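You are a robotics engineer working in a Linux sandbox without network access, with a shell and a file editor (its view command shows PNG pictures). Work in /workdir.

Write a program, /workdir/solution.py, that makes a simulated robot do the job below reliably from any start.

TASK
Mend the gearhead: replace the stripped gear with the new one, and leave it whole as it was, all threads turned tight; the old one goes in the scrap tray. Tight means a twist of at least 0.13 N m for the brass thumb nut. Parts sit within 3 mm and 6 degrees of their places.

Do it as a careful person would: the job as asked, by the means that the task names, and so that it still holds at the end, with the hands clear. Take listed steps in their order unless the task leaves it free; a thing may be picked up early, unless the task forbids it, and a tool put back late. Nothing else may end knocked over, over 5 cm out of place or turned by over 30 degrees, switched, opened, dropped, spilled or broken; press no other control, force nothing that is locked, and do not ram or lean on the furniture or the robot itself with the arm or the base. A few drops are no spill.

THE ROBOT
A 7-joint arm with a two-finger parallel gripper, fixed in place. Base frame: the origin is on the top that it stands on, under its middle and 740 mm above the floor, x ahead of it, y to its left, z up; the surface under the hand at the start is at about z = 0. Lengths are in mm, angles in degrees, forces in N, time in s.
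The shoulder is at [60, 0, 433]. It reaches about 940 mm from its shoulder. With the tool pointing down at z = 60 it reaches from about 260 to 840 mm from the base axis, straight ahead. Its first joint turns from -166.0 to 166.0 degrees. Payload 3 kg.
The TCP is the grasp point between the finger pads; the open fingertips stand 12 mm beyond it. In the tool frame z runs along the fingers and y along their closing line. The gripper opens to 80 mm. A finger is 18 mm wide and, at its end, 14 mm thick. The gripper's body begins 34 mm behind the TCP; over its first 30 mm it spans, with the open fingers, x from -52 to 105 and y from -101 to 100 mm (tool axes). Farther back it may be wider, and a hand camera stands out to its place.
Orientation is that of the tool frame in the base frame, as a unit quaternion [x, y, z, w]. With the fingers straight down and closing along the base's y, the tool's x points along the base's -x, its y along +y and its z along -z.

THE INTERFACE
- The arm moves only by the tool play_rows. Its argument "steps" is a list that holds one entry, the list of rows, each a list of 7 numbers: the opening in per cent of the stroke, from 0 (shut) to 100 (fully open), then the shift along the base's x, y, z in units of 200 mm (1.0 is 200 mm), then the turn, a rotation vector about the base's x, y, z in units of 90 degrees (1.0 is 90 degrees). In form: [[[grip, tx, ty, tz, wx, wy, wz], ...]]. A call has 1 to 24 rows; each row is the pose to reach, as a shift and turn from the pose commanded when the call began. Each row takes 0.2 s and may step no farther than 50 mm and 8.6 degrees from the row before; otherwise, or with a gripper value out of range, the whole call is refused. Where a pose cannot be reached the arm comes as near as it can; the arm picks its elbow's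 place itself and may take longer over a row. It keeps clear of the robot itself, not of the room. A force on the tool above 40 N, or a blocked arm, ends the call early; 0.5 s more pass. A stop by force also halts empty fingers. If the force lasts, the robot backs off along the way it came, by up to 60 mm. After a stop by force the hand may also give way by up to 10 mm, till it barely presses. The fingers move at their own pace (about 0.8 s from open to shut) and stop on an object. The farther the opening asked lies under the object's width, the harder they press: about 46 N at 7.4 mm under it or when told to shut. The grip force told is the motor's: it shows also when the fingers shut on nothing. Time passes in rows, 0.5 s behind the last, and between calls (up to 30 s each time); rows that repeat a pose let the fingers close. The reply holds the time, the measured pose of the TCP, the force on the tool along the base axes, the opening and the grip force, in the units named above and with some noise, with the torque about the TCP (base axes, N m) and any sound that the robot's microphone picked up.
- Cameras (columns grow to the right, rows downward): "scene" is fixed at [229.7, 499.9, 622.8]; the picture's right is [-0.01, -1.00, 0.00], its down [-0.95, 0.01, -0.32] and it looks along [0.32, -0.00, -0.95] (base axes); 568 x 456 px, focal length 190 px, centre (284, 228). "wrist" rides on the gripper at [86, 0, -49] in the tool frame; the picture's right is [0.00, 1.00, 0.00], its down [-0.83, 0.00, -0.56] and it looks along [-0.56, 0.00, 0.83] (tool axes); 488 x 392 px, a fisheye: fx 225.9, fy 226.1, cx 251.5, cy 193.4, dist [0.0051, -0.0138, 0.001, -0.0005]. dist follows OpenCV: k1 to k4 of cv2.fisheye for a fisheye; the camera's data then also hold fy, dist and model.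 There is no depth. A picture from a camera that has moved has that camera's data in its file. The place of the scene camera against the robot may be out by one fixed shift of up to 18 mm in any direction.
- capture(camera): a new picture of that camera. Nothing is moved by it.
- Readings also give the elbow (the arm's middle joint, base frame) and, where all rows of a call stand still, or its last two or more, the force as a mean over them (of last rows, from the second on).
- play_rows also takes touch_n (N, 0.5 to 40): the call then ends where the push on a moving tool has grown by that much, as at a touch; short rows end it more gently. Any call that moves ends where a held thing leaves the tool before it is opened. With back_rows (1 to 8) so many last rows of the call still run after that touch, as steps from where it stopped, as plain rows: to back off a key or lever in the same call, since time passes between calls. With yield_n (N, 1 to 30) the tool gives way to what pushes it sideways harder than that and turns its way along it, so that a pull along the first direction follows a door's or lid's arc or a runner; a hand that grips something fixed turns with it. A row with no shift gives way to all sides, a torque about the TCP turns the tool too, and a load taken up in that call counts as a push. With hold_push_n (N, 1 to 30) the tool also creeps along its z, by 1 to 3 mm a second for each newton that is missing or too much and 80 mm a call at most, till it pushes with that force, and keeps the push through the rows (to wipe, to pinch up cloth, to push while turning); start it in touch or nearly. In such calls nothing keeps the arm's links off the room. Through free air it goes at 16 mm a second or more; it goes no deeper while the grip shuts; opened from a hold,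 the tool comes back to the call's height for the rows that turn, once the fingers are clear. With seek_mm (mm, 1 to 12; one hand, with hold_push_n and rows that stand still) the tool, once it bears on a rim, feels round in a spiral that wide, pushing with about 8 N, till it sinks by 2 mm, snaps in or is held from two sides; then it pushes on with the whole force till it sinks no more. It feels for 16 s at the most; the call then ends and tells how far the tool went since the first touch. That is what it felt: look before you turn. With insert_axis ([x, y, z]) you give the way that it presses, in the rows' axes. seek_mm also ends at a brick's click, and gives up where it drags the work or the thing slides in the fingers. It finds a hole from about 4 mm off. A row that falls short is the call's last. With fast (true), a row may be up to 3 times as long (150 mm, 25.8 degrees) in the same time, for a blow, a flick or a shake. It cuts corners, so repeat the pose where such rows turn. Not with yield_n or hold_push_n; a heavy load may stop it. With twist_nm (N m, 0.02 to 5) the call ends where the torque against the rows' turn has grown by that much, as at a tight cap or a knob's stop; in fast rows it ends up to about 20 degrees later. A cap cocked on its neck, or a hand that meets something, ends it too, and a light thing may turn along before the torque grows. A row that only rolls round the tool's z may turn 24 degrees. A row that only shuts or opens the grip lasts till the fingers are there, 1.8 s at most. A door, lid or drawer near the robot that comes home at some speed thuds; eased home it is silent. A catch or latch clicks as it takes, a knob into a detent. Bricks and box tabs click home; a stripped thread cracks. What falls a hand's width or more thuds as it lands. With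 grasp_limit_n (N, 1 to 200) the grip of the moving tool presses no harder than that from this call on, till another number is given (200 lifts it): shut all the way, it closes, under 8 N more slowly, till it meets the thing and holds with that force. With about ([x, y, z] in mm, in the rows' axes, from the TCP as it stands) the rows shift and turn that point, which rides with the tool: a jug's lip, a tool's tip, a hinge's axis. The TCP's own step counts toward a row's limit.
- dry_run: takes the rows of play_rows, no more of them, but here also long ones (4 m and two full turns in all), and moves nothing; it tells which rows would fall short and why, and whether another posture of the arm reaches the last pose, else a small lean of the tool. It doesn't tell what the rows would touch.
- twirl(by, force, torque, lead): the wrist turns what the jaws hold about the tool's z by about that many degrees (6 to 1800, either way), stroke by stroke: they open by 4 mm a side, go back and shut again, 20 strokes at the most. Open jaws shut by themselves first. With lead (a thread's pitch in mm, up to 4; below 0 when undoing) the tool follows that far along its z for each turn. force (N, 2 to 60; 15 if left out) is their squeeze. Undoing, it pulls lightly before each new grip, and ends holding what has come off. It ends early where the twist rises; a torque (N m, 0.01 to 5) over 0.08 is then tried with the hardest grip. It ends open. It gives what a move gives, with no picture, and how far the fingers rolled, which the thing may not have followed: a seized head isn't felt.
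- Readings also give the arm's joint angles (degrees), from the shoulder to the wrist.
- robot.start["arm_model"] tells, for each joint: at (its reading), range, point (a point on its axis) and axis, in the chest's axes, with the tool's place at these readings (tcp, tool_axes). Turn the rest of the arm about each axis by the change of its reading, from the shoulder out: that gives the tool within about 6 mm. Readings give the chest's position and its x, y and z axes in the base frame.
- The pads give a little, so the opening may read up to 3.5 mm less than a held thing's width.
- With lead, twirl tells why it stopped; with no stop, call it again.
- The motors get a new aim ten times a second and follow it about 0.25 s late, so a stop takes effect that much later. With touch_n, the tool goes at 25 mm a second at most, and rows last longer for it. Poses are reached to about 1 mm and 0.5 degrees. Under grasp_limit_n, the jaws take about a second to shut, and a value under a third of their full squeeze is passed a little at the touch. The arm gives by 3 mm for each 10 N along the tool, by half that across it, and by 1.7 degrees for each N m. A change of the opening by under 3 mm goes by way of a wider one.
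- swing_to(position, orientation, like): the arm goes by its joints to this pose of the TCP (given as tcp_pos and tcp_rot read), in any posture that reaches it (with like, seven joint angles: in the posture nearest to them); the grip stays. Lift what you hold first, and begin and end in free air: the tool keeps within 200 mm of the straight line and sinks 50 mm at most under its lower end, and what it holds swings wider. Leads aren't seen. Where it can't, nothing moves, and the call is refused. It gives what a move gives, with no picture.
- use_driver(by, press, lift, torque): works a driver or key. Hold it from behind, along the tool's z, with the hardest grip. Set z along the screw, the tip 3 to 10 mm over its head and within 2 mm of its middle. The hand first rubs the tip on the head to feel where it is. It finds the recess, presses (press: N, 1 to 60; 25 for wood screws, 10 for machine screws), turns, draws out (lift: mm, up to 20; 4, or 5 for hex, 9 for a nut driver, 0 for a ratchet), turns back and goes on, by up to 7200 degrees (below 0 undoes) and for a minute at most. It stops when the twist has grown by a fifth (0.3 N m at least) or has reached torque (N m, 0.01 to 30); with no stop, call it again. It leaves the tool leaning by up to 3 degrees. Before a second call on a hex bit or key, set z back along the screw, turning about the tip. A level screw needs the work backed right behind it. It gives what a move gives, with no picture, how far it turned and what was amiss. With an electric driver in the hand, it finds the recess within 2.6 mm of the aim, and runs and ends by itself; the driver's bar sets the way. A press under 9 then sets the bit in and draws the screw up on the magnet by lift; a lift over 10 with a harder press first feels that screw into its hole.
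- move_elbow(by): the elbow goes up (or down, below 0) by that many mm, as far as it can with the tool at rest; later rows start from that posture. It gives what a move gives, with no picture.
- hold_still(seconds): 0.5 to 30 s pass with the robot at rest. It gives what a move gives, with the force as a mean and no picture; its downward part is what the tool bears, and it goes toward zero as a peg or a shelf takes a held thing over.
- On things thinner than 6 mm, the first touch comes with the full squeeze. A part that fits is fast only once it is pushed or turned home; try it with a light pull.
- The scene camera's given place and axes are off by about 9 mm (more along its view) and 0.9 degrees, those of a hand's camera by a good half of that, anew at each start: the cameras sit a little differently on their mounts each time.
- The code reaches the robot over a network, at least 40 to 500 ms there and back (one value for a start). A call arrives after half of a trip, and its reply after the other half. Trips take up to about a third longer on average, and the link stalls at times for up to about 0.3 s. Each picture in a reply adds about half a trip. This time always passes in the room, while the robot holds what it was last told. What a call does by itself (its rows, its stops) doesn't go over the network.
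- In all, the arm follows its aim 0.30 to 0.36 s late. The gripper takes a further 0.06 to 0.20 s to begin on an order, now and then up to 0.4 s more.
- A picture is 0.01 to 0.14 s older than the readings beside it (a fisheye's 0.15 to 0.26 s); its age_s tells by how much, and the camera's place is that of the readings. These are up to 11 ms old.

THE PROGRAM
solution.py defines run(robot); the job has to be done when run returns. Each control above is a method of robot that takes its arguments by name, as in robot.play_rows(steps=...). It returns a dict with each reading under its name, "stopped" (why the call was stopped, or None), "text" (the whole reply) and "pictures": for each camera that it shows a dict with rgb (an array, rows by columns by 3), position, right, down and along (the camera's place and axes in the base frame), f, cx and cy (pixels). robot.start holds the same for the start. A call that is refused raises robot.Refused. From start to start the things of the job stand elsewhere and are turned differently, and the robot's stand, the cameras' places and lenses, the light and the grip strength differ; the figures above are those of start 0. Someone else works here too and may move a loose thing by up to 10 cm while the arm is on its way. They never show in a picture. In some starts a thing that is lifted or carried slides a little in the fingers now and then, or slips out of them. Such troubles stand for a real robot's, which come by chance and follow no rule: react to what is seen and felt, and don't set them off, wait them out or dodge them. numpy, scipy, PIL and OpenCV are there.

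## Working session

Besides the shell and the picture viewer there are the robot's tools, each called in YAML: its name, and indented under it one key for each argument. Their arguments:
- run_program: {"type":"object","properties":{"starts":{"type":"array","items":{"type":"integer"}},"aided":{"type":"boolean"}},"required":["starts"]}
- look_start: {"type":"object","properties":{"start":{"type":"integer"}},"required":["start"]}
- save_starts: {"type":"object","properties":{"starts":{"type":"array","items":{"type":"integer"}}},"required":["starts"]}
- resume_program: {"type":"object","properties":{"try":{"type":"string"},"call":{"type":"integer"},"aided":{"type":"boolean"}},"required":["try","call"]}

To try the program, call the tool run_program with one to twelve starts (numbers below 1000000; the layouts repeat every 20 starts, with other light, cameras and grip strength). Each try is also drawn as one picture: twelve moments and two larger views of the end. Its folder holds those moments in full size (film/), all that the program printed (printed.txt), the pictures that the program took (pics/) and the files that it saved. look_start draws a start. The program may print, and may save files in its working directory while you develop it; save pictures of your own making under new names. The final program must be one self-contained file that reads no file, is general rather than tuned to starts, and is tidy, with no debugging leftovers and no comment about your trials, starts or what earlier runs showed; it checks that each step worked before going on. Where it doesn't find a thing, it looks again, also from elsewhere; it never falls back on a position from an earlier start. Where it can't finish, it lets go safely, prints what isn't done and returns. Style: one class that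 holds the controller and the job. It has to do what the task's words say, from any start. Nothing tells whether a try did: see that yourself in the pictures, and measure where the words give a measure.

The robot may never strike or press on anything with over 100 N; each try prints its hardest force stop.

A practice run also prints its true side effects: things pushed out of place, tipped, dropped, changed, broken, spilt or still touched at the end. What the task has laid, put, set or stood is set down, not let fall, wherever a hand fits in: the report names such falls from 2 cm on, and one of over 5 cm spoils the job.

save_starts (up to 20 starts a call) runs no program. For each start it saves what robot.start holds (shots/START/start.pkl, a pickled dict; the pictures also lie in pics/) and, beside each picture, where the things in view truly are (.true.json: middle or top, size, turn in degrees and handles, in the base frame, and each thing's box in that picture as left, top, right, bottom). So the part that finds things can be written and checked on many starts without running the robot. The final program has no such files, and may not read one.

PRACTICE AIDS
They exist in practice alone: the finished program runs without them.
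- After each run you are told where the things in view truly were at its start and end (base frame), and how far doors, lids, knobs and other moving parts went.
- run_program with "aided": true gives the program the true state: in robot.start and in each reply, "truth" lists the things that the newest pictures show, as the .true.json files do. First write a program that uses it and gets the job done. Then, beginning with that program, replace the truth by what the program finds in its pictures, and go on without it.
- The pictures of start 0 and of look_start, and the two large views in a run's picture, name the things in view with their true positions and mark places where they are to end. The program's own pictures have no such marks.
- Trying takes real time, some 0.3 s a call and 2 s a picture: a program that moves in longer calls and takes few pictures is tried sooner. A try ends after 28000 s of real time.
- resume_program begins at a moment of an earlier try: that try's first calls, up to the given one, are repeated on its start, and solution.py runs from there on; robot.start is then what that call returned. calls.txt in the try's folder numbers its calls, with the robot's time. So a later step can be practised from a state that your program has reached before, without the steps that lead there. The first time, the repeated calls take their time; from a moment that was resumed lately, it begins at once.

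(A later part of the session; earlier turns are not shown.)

```bash
cd /workdir && wc -l src/*.py dev/shim.py && cat build.sh && cat src/p1_geometry.py src/p2_things.py
```

```text
  126 src/p1_geometry.py
  123 src/p2_things.py
  286 src/p3_vision.py
  807 src/p4_job.py
   32 dev/shim.py
 1374 total
#!/bin/sh
cd /workdir; cat src/p1_*.py src/p2_*.py src/p3_*.py src/p4_*.py dev/shim.py $1 > solution.py; python3 -m py_compile solution.py
"""Mend a gearhead: take off the thumb nuts and the cover, swap the stripped gear, close it up again.

Lengths are in mm, angles in degrees. A pose is a 4x4 matrix. A solid is a convex body, given as rows
(n, d) with n.p + d <= 0 inside. The gearhead's frame lies on the table under the middle of the case,
with x along its long side; a loose part's frame lies in the middle of its underside.
"""
import cv2
import numpy as np
from numpy.linalg import inv, norm
from scipy.optimize import least_squares
from scipy.spatial.transform import Rotation


# ---------------------------------------------------------------- geometry

def frame(origin=(0, 0, 0), turn=(0, 0, 0)):
    """The pose with this origin and this rotation vector."""
    pose = np.eye(4)
    pose[:3, :3] = Rotation.from_rotvec(np.array(turn, float), degrees=True).as_matrix()
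    pose[:3, 3] = origin
    return pose


def level(x=0.0, y=0.0, z=0.0, yaw=0.0):
    return frame((x, y, z), (0, 0, yaw))


def lean(angle):
    return frame(turn=(0, angle, 0))


def turn_of(pose):
    return Rotation.from_matrix(pose[:3, :3]).as_rotvec(degrees=True)


def shifted(pose, by):
    pose = pose.copy()
    pose[:3, 3] += by
    return pose


def raised(pose, by):
    return shifted(pose, (0, 0, by))


def apply(pose, points):
    return np.asarray(points, float) @ pose[:3, :3].T + pose[:3, 3]


def heading(vector):
    return np.degrees(np.arctan2(vector[1], vector[0]))


def tilt_of(pose):
    return np.degrees(np.arccos(np.clip(pose[2, 2], -1, 1)))


def wrap(angle):
    return (angle + 180) % 360 - 180


def steps_between(start, end, step=45.0, turn=8.0):
    """Poses on the straight way from one pose to another, no farther apart than this; the first is left out."""
    shift, rotation = end[:3, 3] - start[:3, 3], turn_of(end @ inv(start))
    count = int(max(norm(shift) / step, norm(rotation) / turn)) + 1
    return [frame(start[:3, 3] + shift * share, rotation * share) @ frame(turn=turn_of(start))
            for share in np.arange(1, count + 1) / count]


def box(x0, x1, y0, y1, z0, z1):
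    return np.array([[-1, 0, 0, x0], [1, 0, 0, -x1], [0, -1, 0, y0],
                     [0, 1, 0, -y1], [0, 0, -1, z0], [0, 0, 1, -z1]], float)


def drum(radius, z0, z1, x=0.0, y=0.0):
    around = ring(1, 0, 24)
    sides = np.c_[around, -radius - around @ (x, y, 0)]
    return np.vstack([sides, [0, 0, -1, z0], [0, 0, 1, -z1]])


def placed(pose, solids):
    back = inv(pose)
    return [solid @ back for solid in solids]


def clearance(points, solids):
    """A lower bound of the distance from any of the points to any of the solids."""
    return min((points @ solid[:, :3].T + solid[:, 3]).max(axis=-1).min() for solid in solids)


def hidden(points, eye, solids):
    """Which of the points have one of the solids between them and the eye."""
    mask = np.zeros(points.shape[:-1], bool)
    for solid in solids:
        near = points @ solid[:, :3].T + solid[:, 3]
        rate = solid[:, :3] @ eye + solid[:, 3] - near
        cross = -near / np.where(np.abs(rate) < 1e-9, 1e-9, rate)
        enter = np.where(rate <= -1e-9, cross, 0).max(axis=-1).clip(min=0)
        leave = np.where(rate > -1e-9, cross, 1).min(axis=-1).clip(max=1)
        mask |= enter < leave
    return mask


def ring(radius, z, count=16, x=0.0, y=0.0):
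    angle = np.arange(count) * 2 * np.pi / count
    return np.c_[x + radius * np.cos(angle), y + radius * np.sin(angle), np.full(count, float(z))]


def lattice(xs, ys, zs):
    return np.stack(np.meshgrid(xs, ys, zs, indexing="ij"), axis=-1).reshape(-1, 3).astype(float)


def line(start, end, count):
    """Points on a line, each with its tangent."""
    start, span = np.array(start, float), np.subtract(end, start)
    return np.c_[start + np.outer((np.arange(count) + 0.5) / count, span), np.tile(span / norm(span), (count, 1))]


def loop(corners, count):
    return np.vstack([line(corners[i - 1], corners[i], count) for i in range(len(corners))])


def rectangle(x0, x1, y0, y1, z, count):
    return loop([(x0, y0, z), (x1, y0, z), (x1, y1, z), (x0, y1, z)], count)


# ---------------------------------------------------------------- the things of the job
#
# marks:  what a thing looks like from afar: rows (cue, points on it, points beside it, low, high); the cue's
#         mean on it less that beside it counts for nothing at low and fully at high.
# edges:  its sharp edges, for measuring its pose.
# drums:  the cylinders (radius, bottom, top) of a round part.

DOWN = np.diag([1.0, -1.0, -1.0, 1.0])
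NONE = np.zeros((0, 3))
STUDS = ((-56.0, 27.0), (56.0, -27.0))
SHAFT_X, PIN_X = 23.0, -13.0
RIM_Z, GEAR_SEAT_Z, NUT_SEAT_Z, STUD_TOP_Z, SHAFT_TOP_Z, PIN_TOP_Z = 106.0, 98.0, 141.0, 153.0, 176.0, 130.0

COVER = {
    "name": "cover",
    "marks": [("bright", lattice(range(-38, 0, 6), range(-20, 6, 6), [35]),
               rectangle(-50, 9, -32, 17, 35, 6)[:, :3], 0.0, 0.4),
              ("brass", ring(8, 48, 8, SHAFT_X), ring(24, 35, 8, SHAFT_X), -0.05, 0.5),
              ("bright", rectangle(-80, 80, -50, 50, 35, 6)[:, :3], rectangle(-63, 63, -33, 33, 35, 6)[:, :3],
               -0.4, 0.15)],
    "edges": np.vstack([rectangle(-70, 70, -40, 40, 35, 24), rectangle(-42, 2, -24, 8, 35, 12)]),
    "bumps": [drum(17, 35.5, 48, SHAFT_X)] + [drum(11, 35.5, 59, x, y) for x, y in STUDS],
    "solids": [box(-70, 70, -40, 40, 0, 35), drum(16, 35, 48, SHAFT_X)],
    "points": np.vstack([rectangle(-70, 70, -40, 40, z, 9)[:, :3] for z in (0, 35)]
                        + [lattice(range(-70, 71, 14), range(-40, 41, 10), [0])]),
    "handle": level(SHAFT_X, 0, 49), "width": 32.0, "squeeze": 200, "room": 100,
}
CLOSED_GEARHEAD = {
    "marks": [(cue, on + (0, 0, RIM_Z), off + (0, 0, RIM_Z), low, high) for cue, on, off, low, high in COVER["marks"]]
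    + [("brass", ring(6, 161, 8, x, y), ring(22, 161, 8, x, y), 0.0, 0.6) for x, y in STUDS]
    + [("grey", rectangle(-95, 95, -62, 62, 141, 6)[:, :3], NONE, 0.3, 0.7)],
}
STAND = [box(-101, 101, -61, 61, 0, 8), box(-80, 80, -50, 50, 0, 107), drum(7, 0, SHAFT_TOP_Z, SHAFT_X),
         drum(28, 0, 122, SHAFT_X), drum(24, 0, 133, PIN_X)] + [drum(4, 0, STUD_TOP_Z, x, y) for x, y in STUDS]
TRAY = {
    "name": "tray",
    "marks": [("red", rectangle(-65, 65, -55, 55, 38, 6)[:, :3], rectangle(-86, 86, -76, 76, 38, 6)[:, :3], 0.2, 1.0),
              ("red", lattice((-40, 0, 40), (-30, 0, 30), [20]), NONE, 0.2, 0.5)],
    "solids": [box(-75, 75, -65, 65, 0, 42)],
}


def on_leaflet(xs, zs):
    """Points in the plane of the leaflet's slanting front."""
    return np.array([(x, -97 + 0.573 * z, z) for x in xs for z in zs], float)


LEAFLET = {
    "marks": [("paper", on_leaflet(range(-195, 196, 26), [9]), on_leaflet(range(-195, 196, 26), [-12]), 0.1, 0.9),
              ("paper", on_leaflet(range(-195, 196, 26), [120]), NONE, 0.1, 0.6)]
    + [("paper", on_leaflet([side * 200], (9, 45, 80, 120)), on_leaflet([side * 226], (9, 45, 80, 120)), -0.1, 0.9)
       for side in (-1, 1)],
    "edges": loop([(-210, -96, 2), (210, -96, 2), (210, 54, 264), (-210, 54, 264)], 24),
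    "bumps": [],
    "solids": [np.array([[-1, 0, 0, -211], [1, 0, 0, -211], [0, 0, 1, -266], [0, -0.868, 0.497, -85.0],
                         [0, 0.988, 0.157, -96.0]])],
}

BORE = 3.0


def round_part(name, drums, hue, rests, squeeze):
    """A part with a bore, widest in its second drum. rests: the tilts at which it can lie on the table."""
    radius, bottom, top = drums[1]
    middle = (bottom + top) / 2
    return {"name": name, "drums": drums, "hue": hue, "rests": rests, "widest": drums[1], "size": np.hypot(radius, 9),
            "marks": [(hue, ring(0.75 * radius, middle, 12), ring(1.2 * radius + 5, middle), 0.0, 1.0)],
            "solids": [drum(*each) for each in drums],
            "points": np.vstack([ring(radius, z) for radius, *ends in drums for z in ends]),
            "handle": level(z=drums[-1][2] + 1), "width": 2 * drums[-1][0], "squeeze": squeeze, "room": radius + 40}


GEAR_DRUMS = ((9.3, 0.0, 12.0), (22.2, 12.0, 22.0), (9.0, 22.0, 34.0))
NEW_GEAR = round_part("new gear", GEAR_DRUMS, "cream", (0, 42, 90, 139, 180), 30)
OLD_GEAR = round_part("stripped gear", GEAR_DRUMS, "brass", (0, 42, 90, 139, 180), 30)
NUT = round_part("thumb nut", ((7.5, 0.0, 10.0), (9.8, 10.0, 24.0)), "brass", (0, 78, 90, 180), 200)


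# ---------------------------------------------------------------- how the work is done

SAFE_Z, HOVER = 330.0, 32.0
LEANS = np.arange(-20, 51, 5)
PITCH, THREAD = 1.0, 6.9
STROKE, ROLL_OFF, ROLL_ON = 239.0, 70.0, -169.0
NUT_GRIP_Z, NUT_OPENING, NUT_SQUEEZE = 166.5, 27.0, 12.0
SNUG, TIGHT = 0.1, 0.22


# ---------------------------------------------------------------- the hand, in the tool's frame

CAMERA_AT = (86.0, 0.0, -49.0)
WRIST_BACK, WRIST_OFFSET = 207.0, 88.0
WRIST_REACH = (218.0, 690.0)
WRIST_ROLL = (-185.0, 95.0)
HAND_BODY = np.vstack([
    lattice(np.linspace(-20, 20, 5), np.linspace(-102, 102, 18), [-34]),
    lattice((-52, -36, 32), np.linspace(-102, 102, 14), (-47, -72, -100)),
    lattice((-20, 0, 20), (-102, 102), (-47, -72, -100)),
    lattice(np.linspace(70, 108, 4), (-20, -7, 7, 20), (-36, -58, -80)),
    lattice((40, 55), (-8, 8), (-70, -100)),
    ring(88, -110, 24), ring(88, -150, 24), ring(55, -200), ring(55, -270)])


def finger_points(opening):
    return np.vstack([lattice((-9.5, 0, 9.5), np.outer((-1, 1), opening / 2 + np.array([0, thick / 2, thick])).ravel(),
                              [z]) for z, thick in ((12, 14), (0, 15), (-11, 18), (-22, 24), (-33, 29))])


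def finger_solids(opening):
    return [box(-11, 11, opening / 2 - 0.5, opening / 2 + 30, -60, 13),
            box(-11, 11, -opening / 2 - 30, 0.5 - opening / 2, -60, 13)]


def pointing_down(position, yaw):
    """The tool's pose with the fingers straight down and the camera's side heading this way."""
    return level(*position, yaw) @ DOWN


def yaw_and_lean(tool):
    """Splits the tool's orientation into a yaw and the rotation vector that then leans it."""
    axis = np.cross((0, 0, -1), tool[:3, 2])
    swing = axis / (norm(axis) + 1e-9) * np.degrees(np.arctan2(norm(axis), -tool[2, 2]))
    return heading((frame(turn=-swing) @ tool)[:, 0]), swing
```

```bash
cd /workdir && cat src/p3_vision.py dev/shim.py
```

```text
# ---------------------------------------------------------------- pictures

def camera_pose(view, mount=None):
    """The camera's pose, corrected for the way it sits on its mount."""
    mount = view["mount"] if mount is None else mount
    return view["given"] @ frame(mount[:3], mount[3:])


def project(view, points, camera=None):
    """Where points lie in the picture."""
    camera = camera_pose(view) if camera is None else camera
    local = (points - camera[:3, 3]) @ camera[:3, :3]
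    if view.get("model") == "fisheye":
        radius = np.hypot(local[..., 0], local[..., 1]) + 1e-9
        angle = np.arctan2(radius, local[..., 2])
        scale = angle * np.polyval([*view["dist"][::-1], 1], np.minimum(angle, 1.5) ** 2) / radius
    else:
        scale = 1 / np.maximum(local[..., 2], 1e-3)
    return local[..., :2] * scale[..., None] * (view["f"], view.get("fy", view["f"])) + (view["cx"], view["cy"])


def pick(image, pixels):
    pixels = np.clip(pixels, -9, 9999).astype(np.float32)
    return cv2.remap(image, pixels.reshape(len(pixels), -1, 2), None, cv2.INTER_LINEAR).reshape(pixels.shape[:-1])


def make_view(picture, mount, tint=None, around=(0, 0, 800)):
    """A picture with its cues: brightness and colours, all taken against those of the table."""
    view = dict(picture, mount=mount, given=np.eye(4), blockers=[], fingers=[])
    left, _, right = np.linalg.svd(np.array([picture["right"], picture["down"], picture["along"]], float).T)
    view["given"][:3, :3], view["given"][:3, 3] = left @ right, picture["position"]
    rgb = np.asarray(picture["rgb"], np.float32)
    view["linear"] = (rgb / 255) ** 2.2
    lit = cv2.blur(rgb.max(axis=2), (3, 3)) > 9
    view["inside"] = cv2.erode(cv2.morphologyEx(lit.astype(np.float32), cv2.MORPH_CLOSE, np.ones((25, 25))),
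                               np.ones((7, 7)), borderValue=0)
    view["open"] = view["inside"].copy()
    if view.get("model") == "fisheye":
        view["open"][int(view["cy"] + 0.27 * view["f"]):] = 0
    red, green, blue = np.log(cv2.GaussianBlur(rgb, (0, 0), 0.7) + 4).transpose(2, 0, 1)
    colours = (red + green) / 2 - blue, red - green
    ground = project(view, ground_grid(around[:2], around[2], 8))
    ground = ground[pick(view["open"], ground) > 0.9].round().astype(int)[:, ::-1].T
    samples = np.stack([image[tuple(ground)] for image in (green, *colours)], axis=1)
    if tint is None:
        grey = samples[(np.abs(samples[:, 1:]) < (0.25, 0.15)).all(axis=1) & (samples[:, 0] > np.log(60)), 1:]
        modes = grey[::len(grey) // 100 + 1] if len(grey) else np.zeros((1, 2))
        tint = max(modes, key=lambda mode: (norm(grey - mode, axis=1) < 0.02).sum())
    table = samples[norm(samples[:, 1:] - tint, axis=1) < 0.025, 0]
    bright = green - np.float32(np.median(table if len(table) > 20 else green))
    yellow, red = colours[0] - np.float32(tint[0]), colours[1] - np.float32(tint[1])
    view.update(tint=tint, bright=bright, red=red.clip(0, 1),
                brass=ramp(yellow, 0.09, 0.26) * ramp(red, 0.6, 0.4) * ramp(red, -0.08, -0.02),
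                grey=ramp(np.hypot(yellow, red), 0.12, 0.06) * ramp(bright, 0.35, 0.2),
                cream=ramp(yellow + red / 2, 0.015, 0.1) * ramp(yellow, 0.3, 0.2) * ramp(red, -0.03, 0.0),
                bare=(ramp(np.hypot(yellow, red), 0.06, 0.035) * ramp(np.abs(bright), 0.5, 0.35)
                      * ramp(cv2.morphologyEx(bright, cv2.MORPH_GRADIENT, np.ones((3, 3))), 0.11, 0.06)),
                paper=ramp(bright, 0.0, 0.2) * ramp(yellow, 0.015, 0.045) * ramp(yellow, 0.3, 0.2))
    return view


def ramp(value, low, high):
    return np.clip((value - low) / (high - low), 0, 1)


def ground_grid(centre, reach, step):
    offsets = np.arange(-reach, reach + step / 2, step)
    return np.stack(np.meshgrid(centre[0] + offsets, centre[1] + offsets, [0.0]), axis=-1)[:, :, 0]


def layer(views, cue, points):
    """The cue's mean at these points over the views that show them, and the number of those views."""
    total = count = 0
    for view in views:
        pixels = project(view, points)
        shown = (pick(view["open"], pixels) > 0.9) & ~hidden(points, camera_pose(view)[:3, 3], view["blockers"])
        total, count = total + pick(view[cue], pixels) * shown, count + shown
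    return (total / np.maximum(count, 1)).astype(np.float32), count


def search(views, marks, centre, reach, step, yaws=(0,), most=1):
    """The best matches of the marks round a centre, as (score, level pose), the best first."""
    margin = int(max(norm(np.vstack(mark[1:3])[:, :2], axis=1).max() for mark in marks) / step) + 2
    grid = ground_grid(centre, (int(reach / step) + margin) * step, step)
    size = len(grid) - 2 * margin
    layers = {}

    def mean(cue, points):
        total = np.zeros((size, size), np.float32)
        for x, y, z in points:
            if (cue, z) not in layers:
                layers[cue, z] = layer(views, cue, grid + (0, 0, z))[0]
            column, row = margin + round(x / step), margin + round(y / step)
            total += layers[cue, z][row:row + size, column:column + size]
        return total / max(len(points), 1)

    best, best_yaw = np.zeros((size, size), np.float32), np.zeros((size, size))
    for yaw in yaws:
        score, turn = 1, level(yaw=yaw)
        for cue, on, off, low, high in marks:
            contrast = (mean(cue, apply(turn, on)) - mean(cue, apply(turn, off)) - low) / (high - low)
            score = score * np.tanh(1.5 * contrast.clip(min=0))
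        best_yaw[score > best] = yaw
        best = np.maximum(best, score)
    grid, matches = grid[margin:-margin, margin:-margin], []
    for _ in range(most):
        at = np.unravel_index(best.argmax(), best.shape)
        matches.append((float(best[at]), level(*grid[at], best_yaw[at])))
        best[norm(grid - grid[at], axis=-1) < margin * step] = 0
    return matches


def visible_edges(view, thing, pose):
    """The thing's edges, in its own frame, that this view should show."""
    eye, points = camera_pose(view)[:3, 3], apply(pose, thing["edges"][:, :3])
    blocked = hidden(points, eye, view["blockers"] + view["fingers"] + placed(pose, thing["bumps"]))
    return thing["edges"][~blocked & (pick(view["inside"], project(view, points)) > 0.9)]


def nearest_edges(view, edges, pose, reach):
    """For each edge point: the picture's edge found across it within reach pixels, its normal, its distance."""
    pixels = project(view, apply(pose, edges[:, :3]))
    along = project(view, apply(pose, edges[:, :3] + 0.1 * edges[:, 3:])) - pixels
    along /= norm(along, axis=1, keepdims=True) + 1e-12
    across = along[:, ::-1] * (-1, 1)
    steps = np.arange(-reach - 1, reach + 1.01, 0.25)
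    probes = pixels[:, None] + steps[:, None] * across[:, None]
    profile = sum(np.stack([pick(channel, probes + side * along[:, None]) for channel in cv2.split(view["linear"])],
                           axis=-1) for side in (-1, 0, 1)) / 3
    slope, steps = norm(profile[:, 8:] - profile[:, :-8], axis=2), steps[4:-4]
    peaks = np.zeros(slope.shape, bool)
    peaks[:, 1:-1] = (slope[:, 1:-1] >= slope[:, 2:]) & (slope[:, 1:-1] > slope[:, :-2])
    contrast = slope / (norm(profile[:, 4:-4], axis=2) + 0.01)
    merit = peaks * (contrast > 0.1) * np.sqrt(slope) * np.exp(-0.5 * (steps / reach) ** 2)
    chosen = merit.argmax(axis=1)
    weights = (slope - 0.8 * slope[np.arange(len(slope)), chosen][:, None]).clip(min=0)
    weights *= np.abs(steps - steps[chosen][:, None]) < 1.3
    offset = (weights @ steps) / (weights.sum(axis=1) + 1e-12)
    offset[merit.max(axis=1) <= 0] = np.inf
    return pixels + offset.clip(-99, 99)[:, None] * across, across, offset


def fit(views, thing, pose, free, reaches=(4, 2, 2), calibrate=False):
    """Moves a pose along the free ones of its six axes till the thing's edges lie on those of the pictures.

    Gives the share of the edges that do so, and the pose. To calibrate, the hand camera's mount is moved too.
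    """
    mount, count = views[0]["mount"], len(free)
    weights = np.r_[np.full(count, 0.03), (0.05, 0.05, 0.05, 0.4, 0.4, 0.4) if calibrate else []]

    def moved(values):
        step = np.zeros(6)
        step[list(free)] = values[:count]
        return pose @ frame(step[:3], step[3:]), values[count:] if calibrate else None

    def misfit(values):
        trial, trial_mount = moved(values)
        return np.concatenate([((project(view, apply(trial, points), camera_pose(view, trial_mount)) - pixels)
                                * across).sum(axis=1) for view, points, pixels, across in pairs] + [weights * values])

    for reach in (*reaches, None):
        pairs, offsets = [], [np.array([np.inf])]
        for view in views:
            edges = visible_edges(view, thing, pose)
            if len(edges):
                pixels, across, offset = nearest_edges(view, edges, pose, reach or 2)
                found = np.isfinite(offset)
                pairs.append((view, edges[found, :3], pixels[found], across[found]))
                offsets.append(offset)
        if reach is None or not pairs:
            return float(np.exp(-0.5 * (np.concatenate(offsets) / 0.7) ** 2).mean()), pose
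        start = np.r_[np.zeros(count), mount if calibrate else []]
        pose, new_mount = moved(least_squares(misfit, start + 1e-3, loss="cauchy", f_scale=reach / 6, diff_step=None,
                                              max_nfev=12, x_scale="jac").x)
        if calibrate:
            mount[:] = new_mount


def resting(part, middle, floor, tilt, azimuth=0.0):
    """The pose of a round part that lies on a floor at this tilt, its widest drum's middle over a given place."""
    pose = level(yaw=azimuth) @ lean(tilt)
    lowest = apply(pose, part["points"])[:, 2].min()
    return shifted(pose, np.r_[middle[:2] - middle_of(part, pose)[:2], floor - lowest])


def middle_of(part, pose):
    return apply(pose, (0, 0, np.mean(part["widest"][1:])))


def patch(view, part, middle, spare):
    """The lines of sight round a place, with the part's hue and the brightness that the picture has on them."""
    camera = camera_pose(view)
    eye = camera[:3, 3]
    sight = (middle - eye) / norm(middle - eye)
    right = np.cross(camera[:3, 1], sight)
    right /= norm(right)
    offsets = np.linspace(-1, 1, 64) * (part["size"] + spare)
    points = lattice(offsets, offsets, [0])
    points = middle + points[norm(points, axis=1) <= offsets[-1]] @ np.array([right, np.cross(sight, right), sight])
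    pixels = project(view, points, camera)
    shown = ((pick(view["inside"], pixels) > 0.9) & ~hidden(points - 2 * part["size"] * sight, eye, view["blockers"])
             & ~hidden(points + 0.1 * (points - eye), eye, view["fingers"]))
    return eye, (points - eye)[shown], pick(view[part["hue"]], pixels)[shown], pick(view["bright"], pixels)[shown]


def faces(part, pose, eye, rays):
    """Which face of a round part each ray meets: 0 none, 1 the bore, then an end and a side for each drum."""
    (ex, ey, ez), (dx, dy, dz) = apply(inv(pose), eye), (rays @ pose[:3, :3] + 1e-9).T
    flat, dot = dx * dx + dy * dy, ex * dx + ey * dy
    nearest, face = np.full(len(rays), np.inf), np.zeros(len(rays), int)
    for index, (radius, bottom, top) in enumerate(part["drums"]):
        half = np.sqrt((dot * dot - flat * (ex * ex + ey * ey - radius ** 2)).clip(min=0))
        ends = (bottom - ez) / dz, (top - ez) / dz
        end, side = np.minimum(*ends), (-dot - half) / flat
        enter = np.maximum(end, side)
        hit = (enter < np.minimum(np.maximum(*ends), (half - dot) / flat)) & (enter < nearest)
        bore = np.hypot(ex + enter * dx, ey + enter * dy) < BORE
        nearest[hit], face[hit] = enter[hit], np.where(bore, 1, 2 + 2 * index + (side > end))[hit]
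    return face


def likeness(patches, part, pose):
    """How much of the patches' hue and shading a round part at this pose accounts for, from 0 to 1."""
    total = 0.0
    for eye, rays, hue, bright in patches:
        face = faces(part, pose, eye, rays)
        if 0 < np.count_nonzero(face) < len(face):
            outline = (face > 0) - np.mean(face > 0)
            total += 2 * max(outline @ hue, 0) ** 2 / (outline @ outline * (hue.var() + 0.002) * len(hue))
            shade = np.bincount(face, bright - bright.mean()) ** 2 / np.maximum(np.bincount(face), 1)
            total += shade.sum() / ((bright.var() + 0.001) * len(bright))
    return total / (3 * len(patches))


def climb(merit, values, steps, halvings):
    """Pattern search. Gives the greatest merit found and its values."""
    values, steps = np.array(values, float), np.diag(np.array(steps, float))
    best = merit(values)
    for _ in range(halvings + 1):
        for _ in range(12):
            before = best
            for step in (*steps, *-steps):
                trial = merit(values + step)
                if trial > best:
                    best, values = trial, values + step
            if best == before:
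                break
        steps = steps / 2
    return best, values


def track(views, part, pose, axes=(0, 1)):
    """Shifts a round part along these base axes to where it is seen. Gives its likeness and pose there."""
    patches, axes = [patch(view, part, middle_of(part, pose), 7) for view in views], np.eye(3)[list(axes)]
    score, shift = climb(lambda by: likeness(patches, part, shifted(pose, by @ axes)), [0] * len(axes),
                         [2] * len(axes), 4)
    return score, shifted(pose, shift @ axes)


def measure_part(views, part, middle, floor):
    """Tries each way in which a round part can lie near this place. Gives the best one's likeness and pose."""
    def merit(values):
        x, y, tilt, azimuth = values
        return likeness(patches, part, resting(part, np.array([x, y]), floor, tilt, azimuth))

    middle = np.r_[middle[:2], floor + np.mean(part["widest"][1:])]
    patches = [patch(view, part, middle, 14) for view in views]
    _, middle[:2] = climb(lambda place: merit((*place, 0, 0)), middle[:2], (4, 4), 1)
    patches = [patch(view, part, middle, 7) for view in views]
    results = []
    for tilt in part["rests"]:
        if tilt % 180 == 0:
            score, place = climb(lambda place: merit((*place, tilt, 0)), middle[:2], (2, 2), 3)
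            results.append((score + 0.015 * (tilt == 0), (*place, tilt, 0)))
            continue
        rough = [climb(lambda place: merit((*place, tilt, azimuth)), middle[:2], (2, 2), 0) + (azimuth,)
                 for azimuth in range(0, 360, 30)]
        for _, place, azimuth in sorted(rough, key=lambda each: -each[0])[:2]:
            score, (x, y, azimuth) = climb(lambda values: merit((*values[:2], tilt, values[2])),
                                           (*place, azimuth), (1, 1, 10), 2)
            results.append((score, (x, y, tilt, azimuth)))
    score, (x, y, tilt, azimuth) = max(results)
    DBG[:] = sorted([(round(a, 3), b[2]) for a, b in results])[::-1][:4]
    return score, resting(part, np.array([x, y]), floor, tilt, azimuth)


# ---- development shim
import pickle, time, traceback
DBG=[]
_LOG=open('log.txt','w'); _S={'t':0,'n':0,'pic':0}; _P=[]
np.set_printoptions(precision=2,suppress=True,linewidth=250)
def LOG(*a):
    print('[%d %.0fs p%d]'%(_S['n'],_S['t'],_S['pic']-1),*['%.3f'%x if isinstance(x,(float,np.floating)) else x for x in a],file=_LOG,flush=True)
class _Spy:
    def __init__(s,r): s._r=r; s.start=r.start; s.Refused=r.Refused; s.calls=open('trace.txt','w')
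    def __getattr__(s,n):
        def f(**k):
            o=getattr(s._r,n)(**k); _S['n']+=1
            if o.get('time_s'): _S['t']=o['time_s']
            if n=='capture':
                m=_S['m']; _S['pic']+=1
                _P.append(dict(pic=o['pictures'][k['camera']],tool=m.tool,width=m.width,mount=m.mount.copy(),tint=m.tint,head=m.head,hold=m.hold,held=m.held and m.held['name'],truth=o.get('truth')))
                tr=[(t['name'][:11],t['centre'],t['tilt']) for t in o.get('truth') or [] if 'centre' in t and norm(np.array(t['centre'])-m.tool[:3,3])<190 and any(w in t['name'] for w in('gear','nut'))]
                print(_S['n'],'pic',_S['pic']-1,tr,file=s.calls,flush=True)
            elif 'tcp_pos' in o:
                T=frame(o['tcp_pos'],Rotation.from_quat(o['tcp_rot']).as_rotvec(degrees=True)); y,w=yaw_and_lean(T)
                print(_S['n'],n[:5],len(k['steps'][0]) if 'steps' in k else '',{a:b for a,b in k.items() if a!='steps'} or '','t',o['time_s'],o['tcp_pos'],'yaw %.1f'%y,w[:2].round(1),'F',o.get('mean force',o['ft_force']),'Tz',o['torque'][2],'w',o['width'],o['gripper_force'],'j',[round(x) for x in o['joint angles']],(o['stopped'] or '')[:90],''.join(l for l in o['text'].split('\n') if l.startswith(('sound','heard'))),file=s.calls,flush=True)
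                extra=set(o)-_S.setdefault('keys',set())
                if extra: _S['keys']|=extra; print('   newkeys',{a:str(o[a])[:200] for a in extra if _S['n']>1 and a not in('truth','pictures')},file=s.calls,flush=True)
            return o
        return f
def run(robot):
    m=_S['m']=Mender(_Spy(robot)); t0=time.time()
    try: (globals().get('HOOK') or Mender.run)(m)
    except Exception: traceback.print_exc()
    finally: pickle.dump(_P,open('log.pkl','wb')); print('sim %.0f s, real %.0f s, cpu %.0f'%(_S['t'],time.time()-t0,time.process_time()))
```

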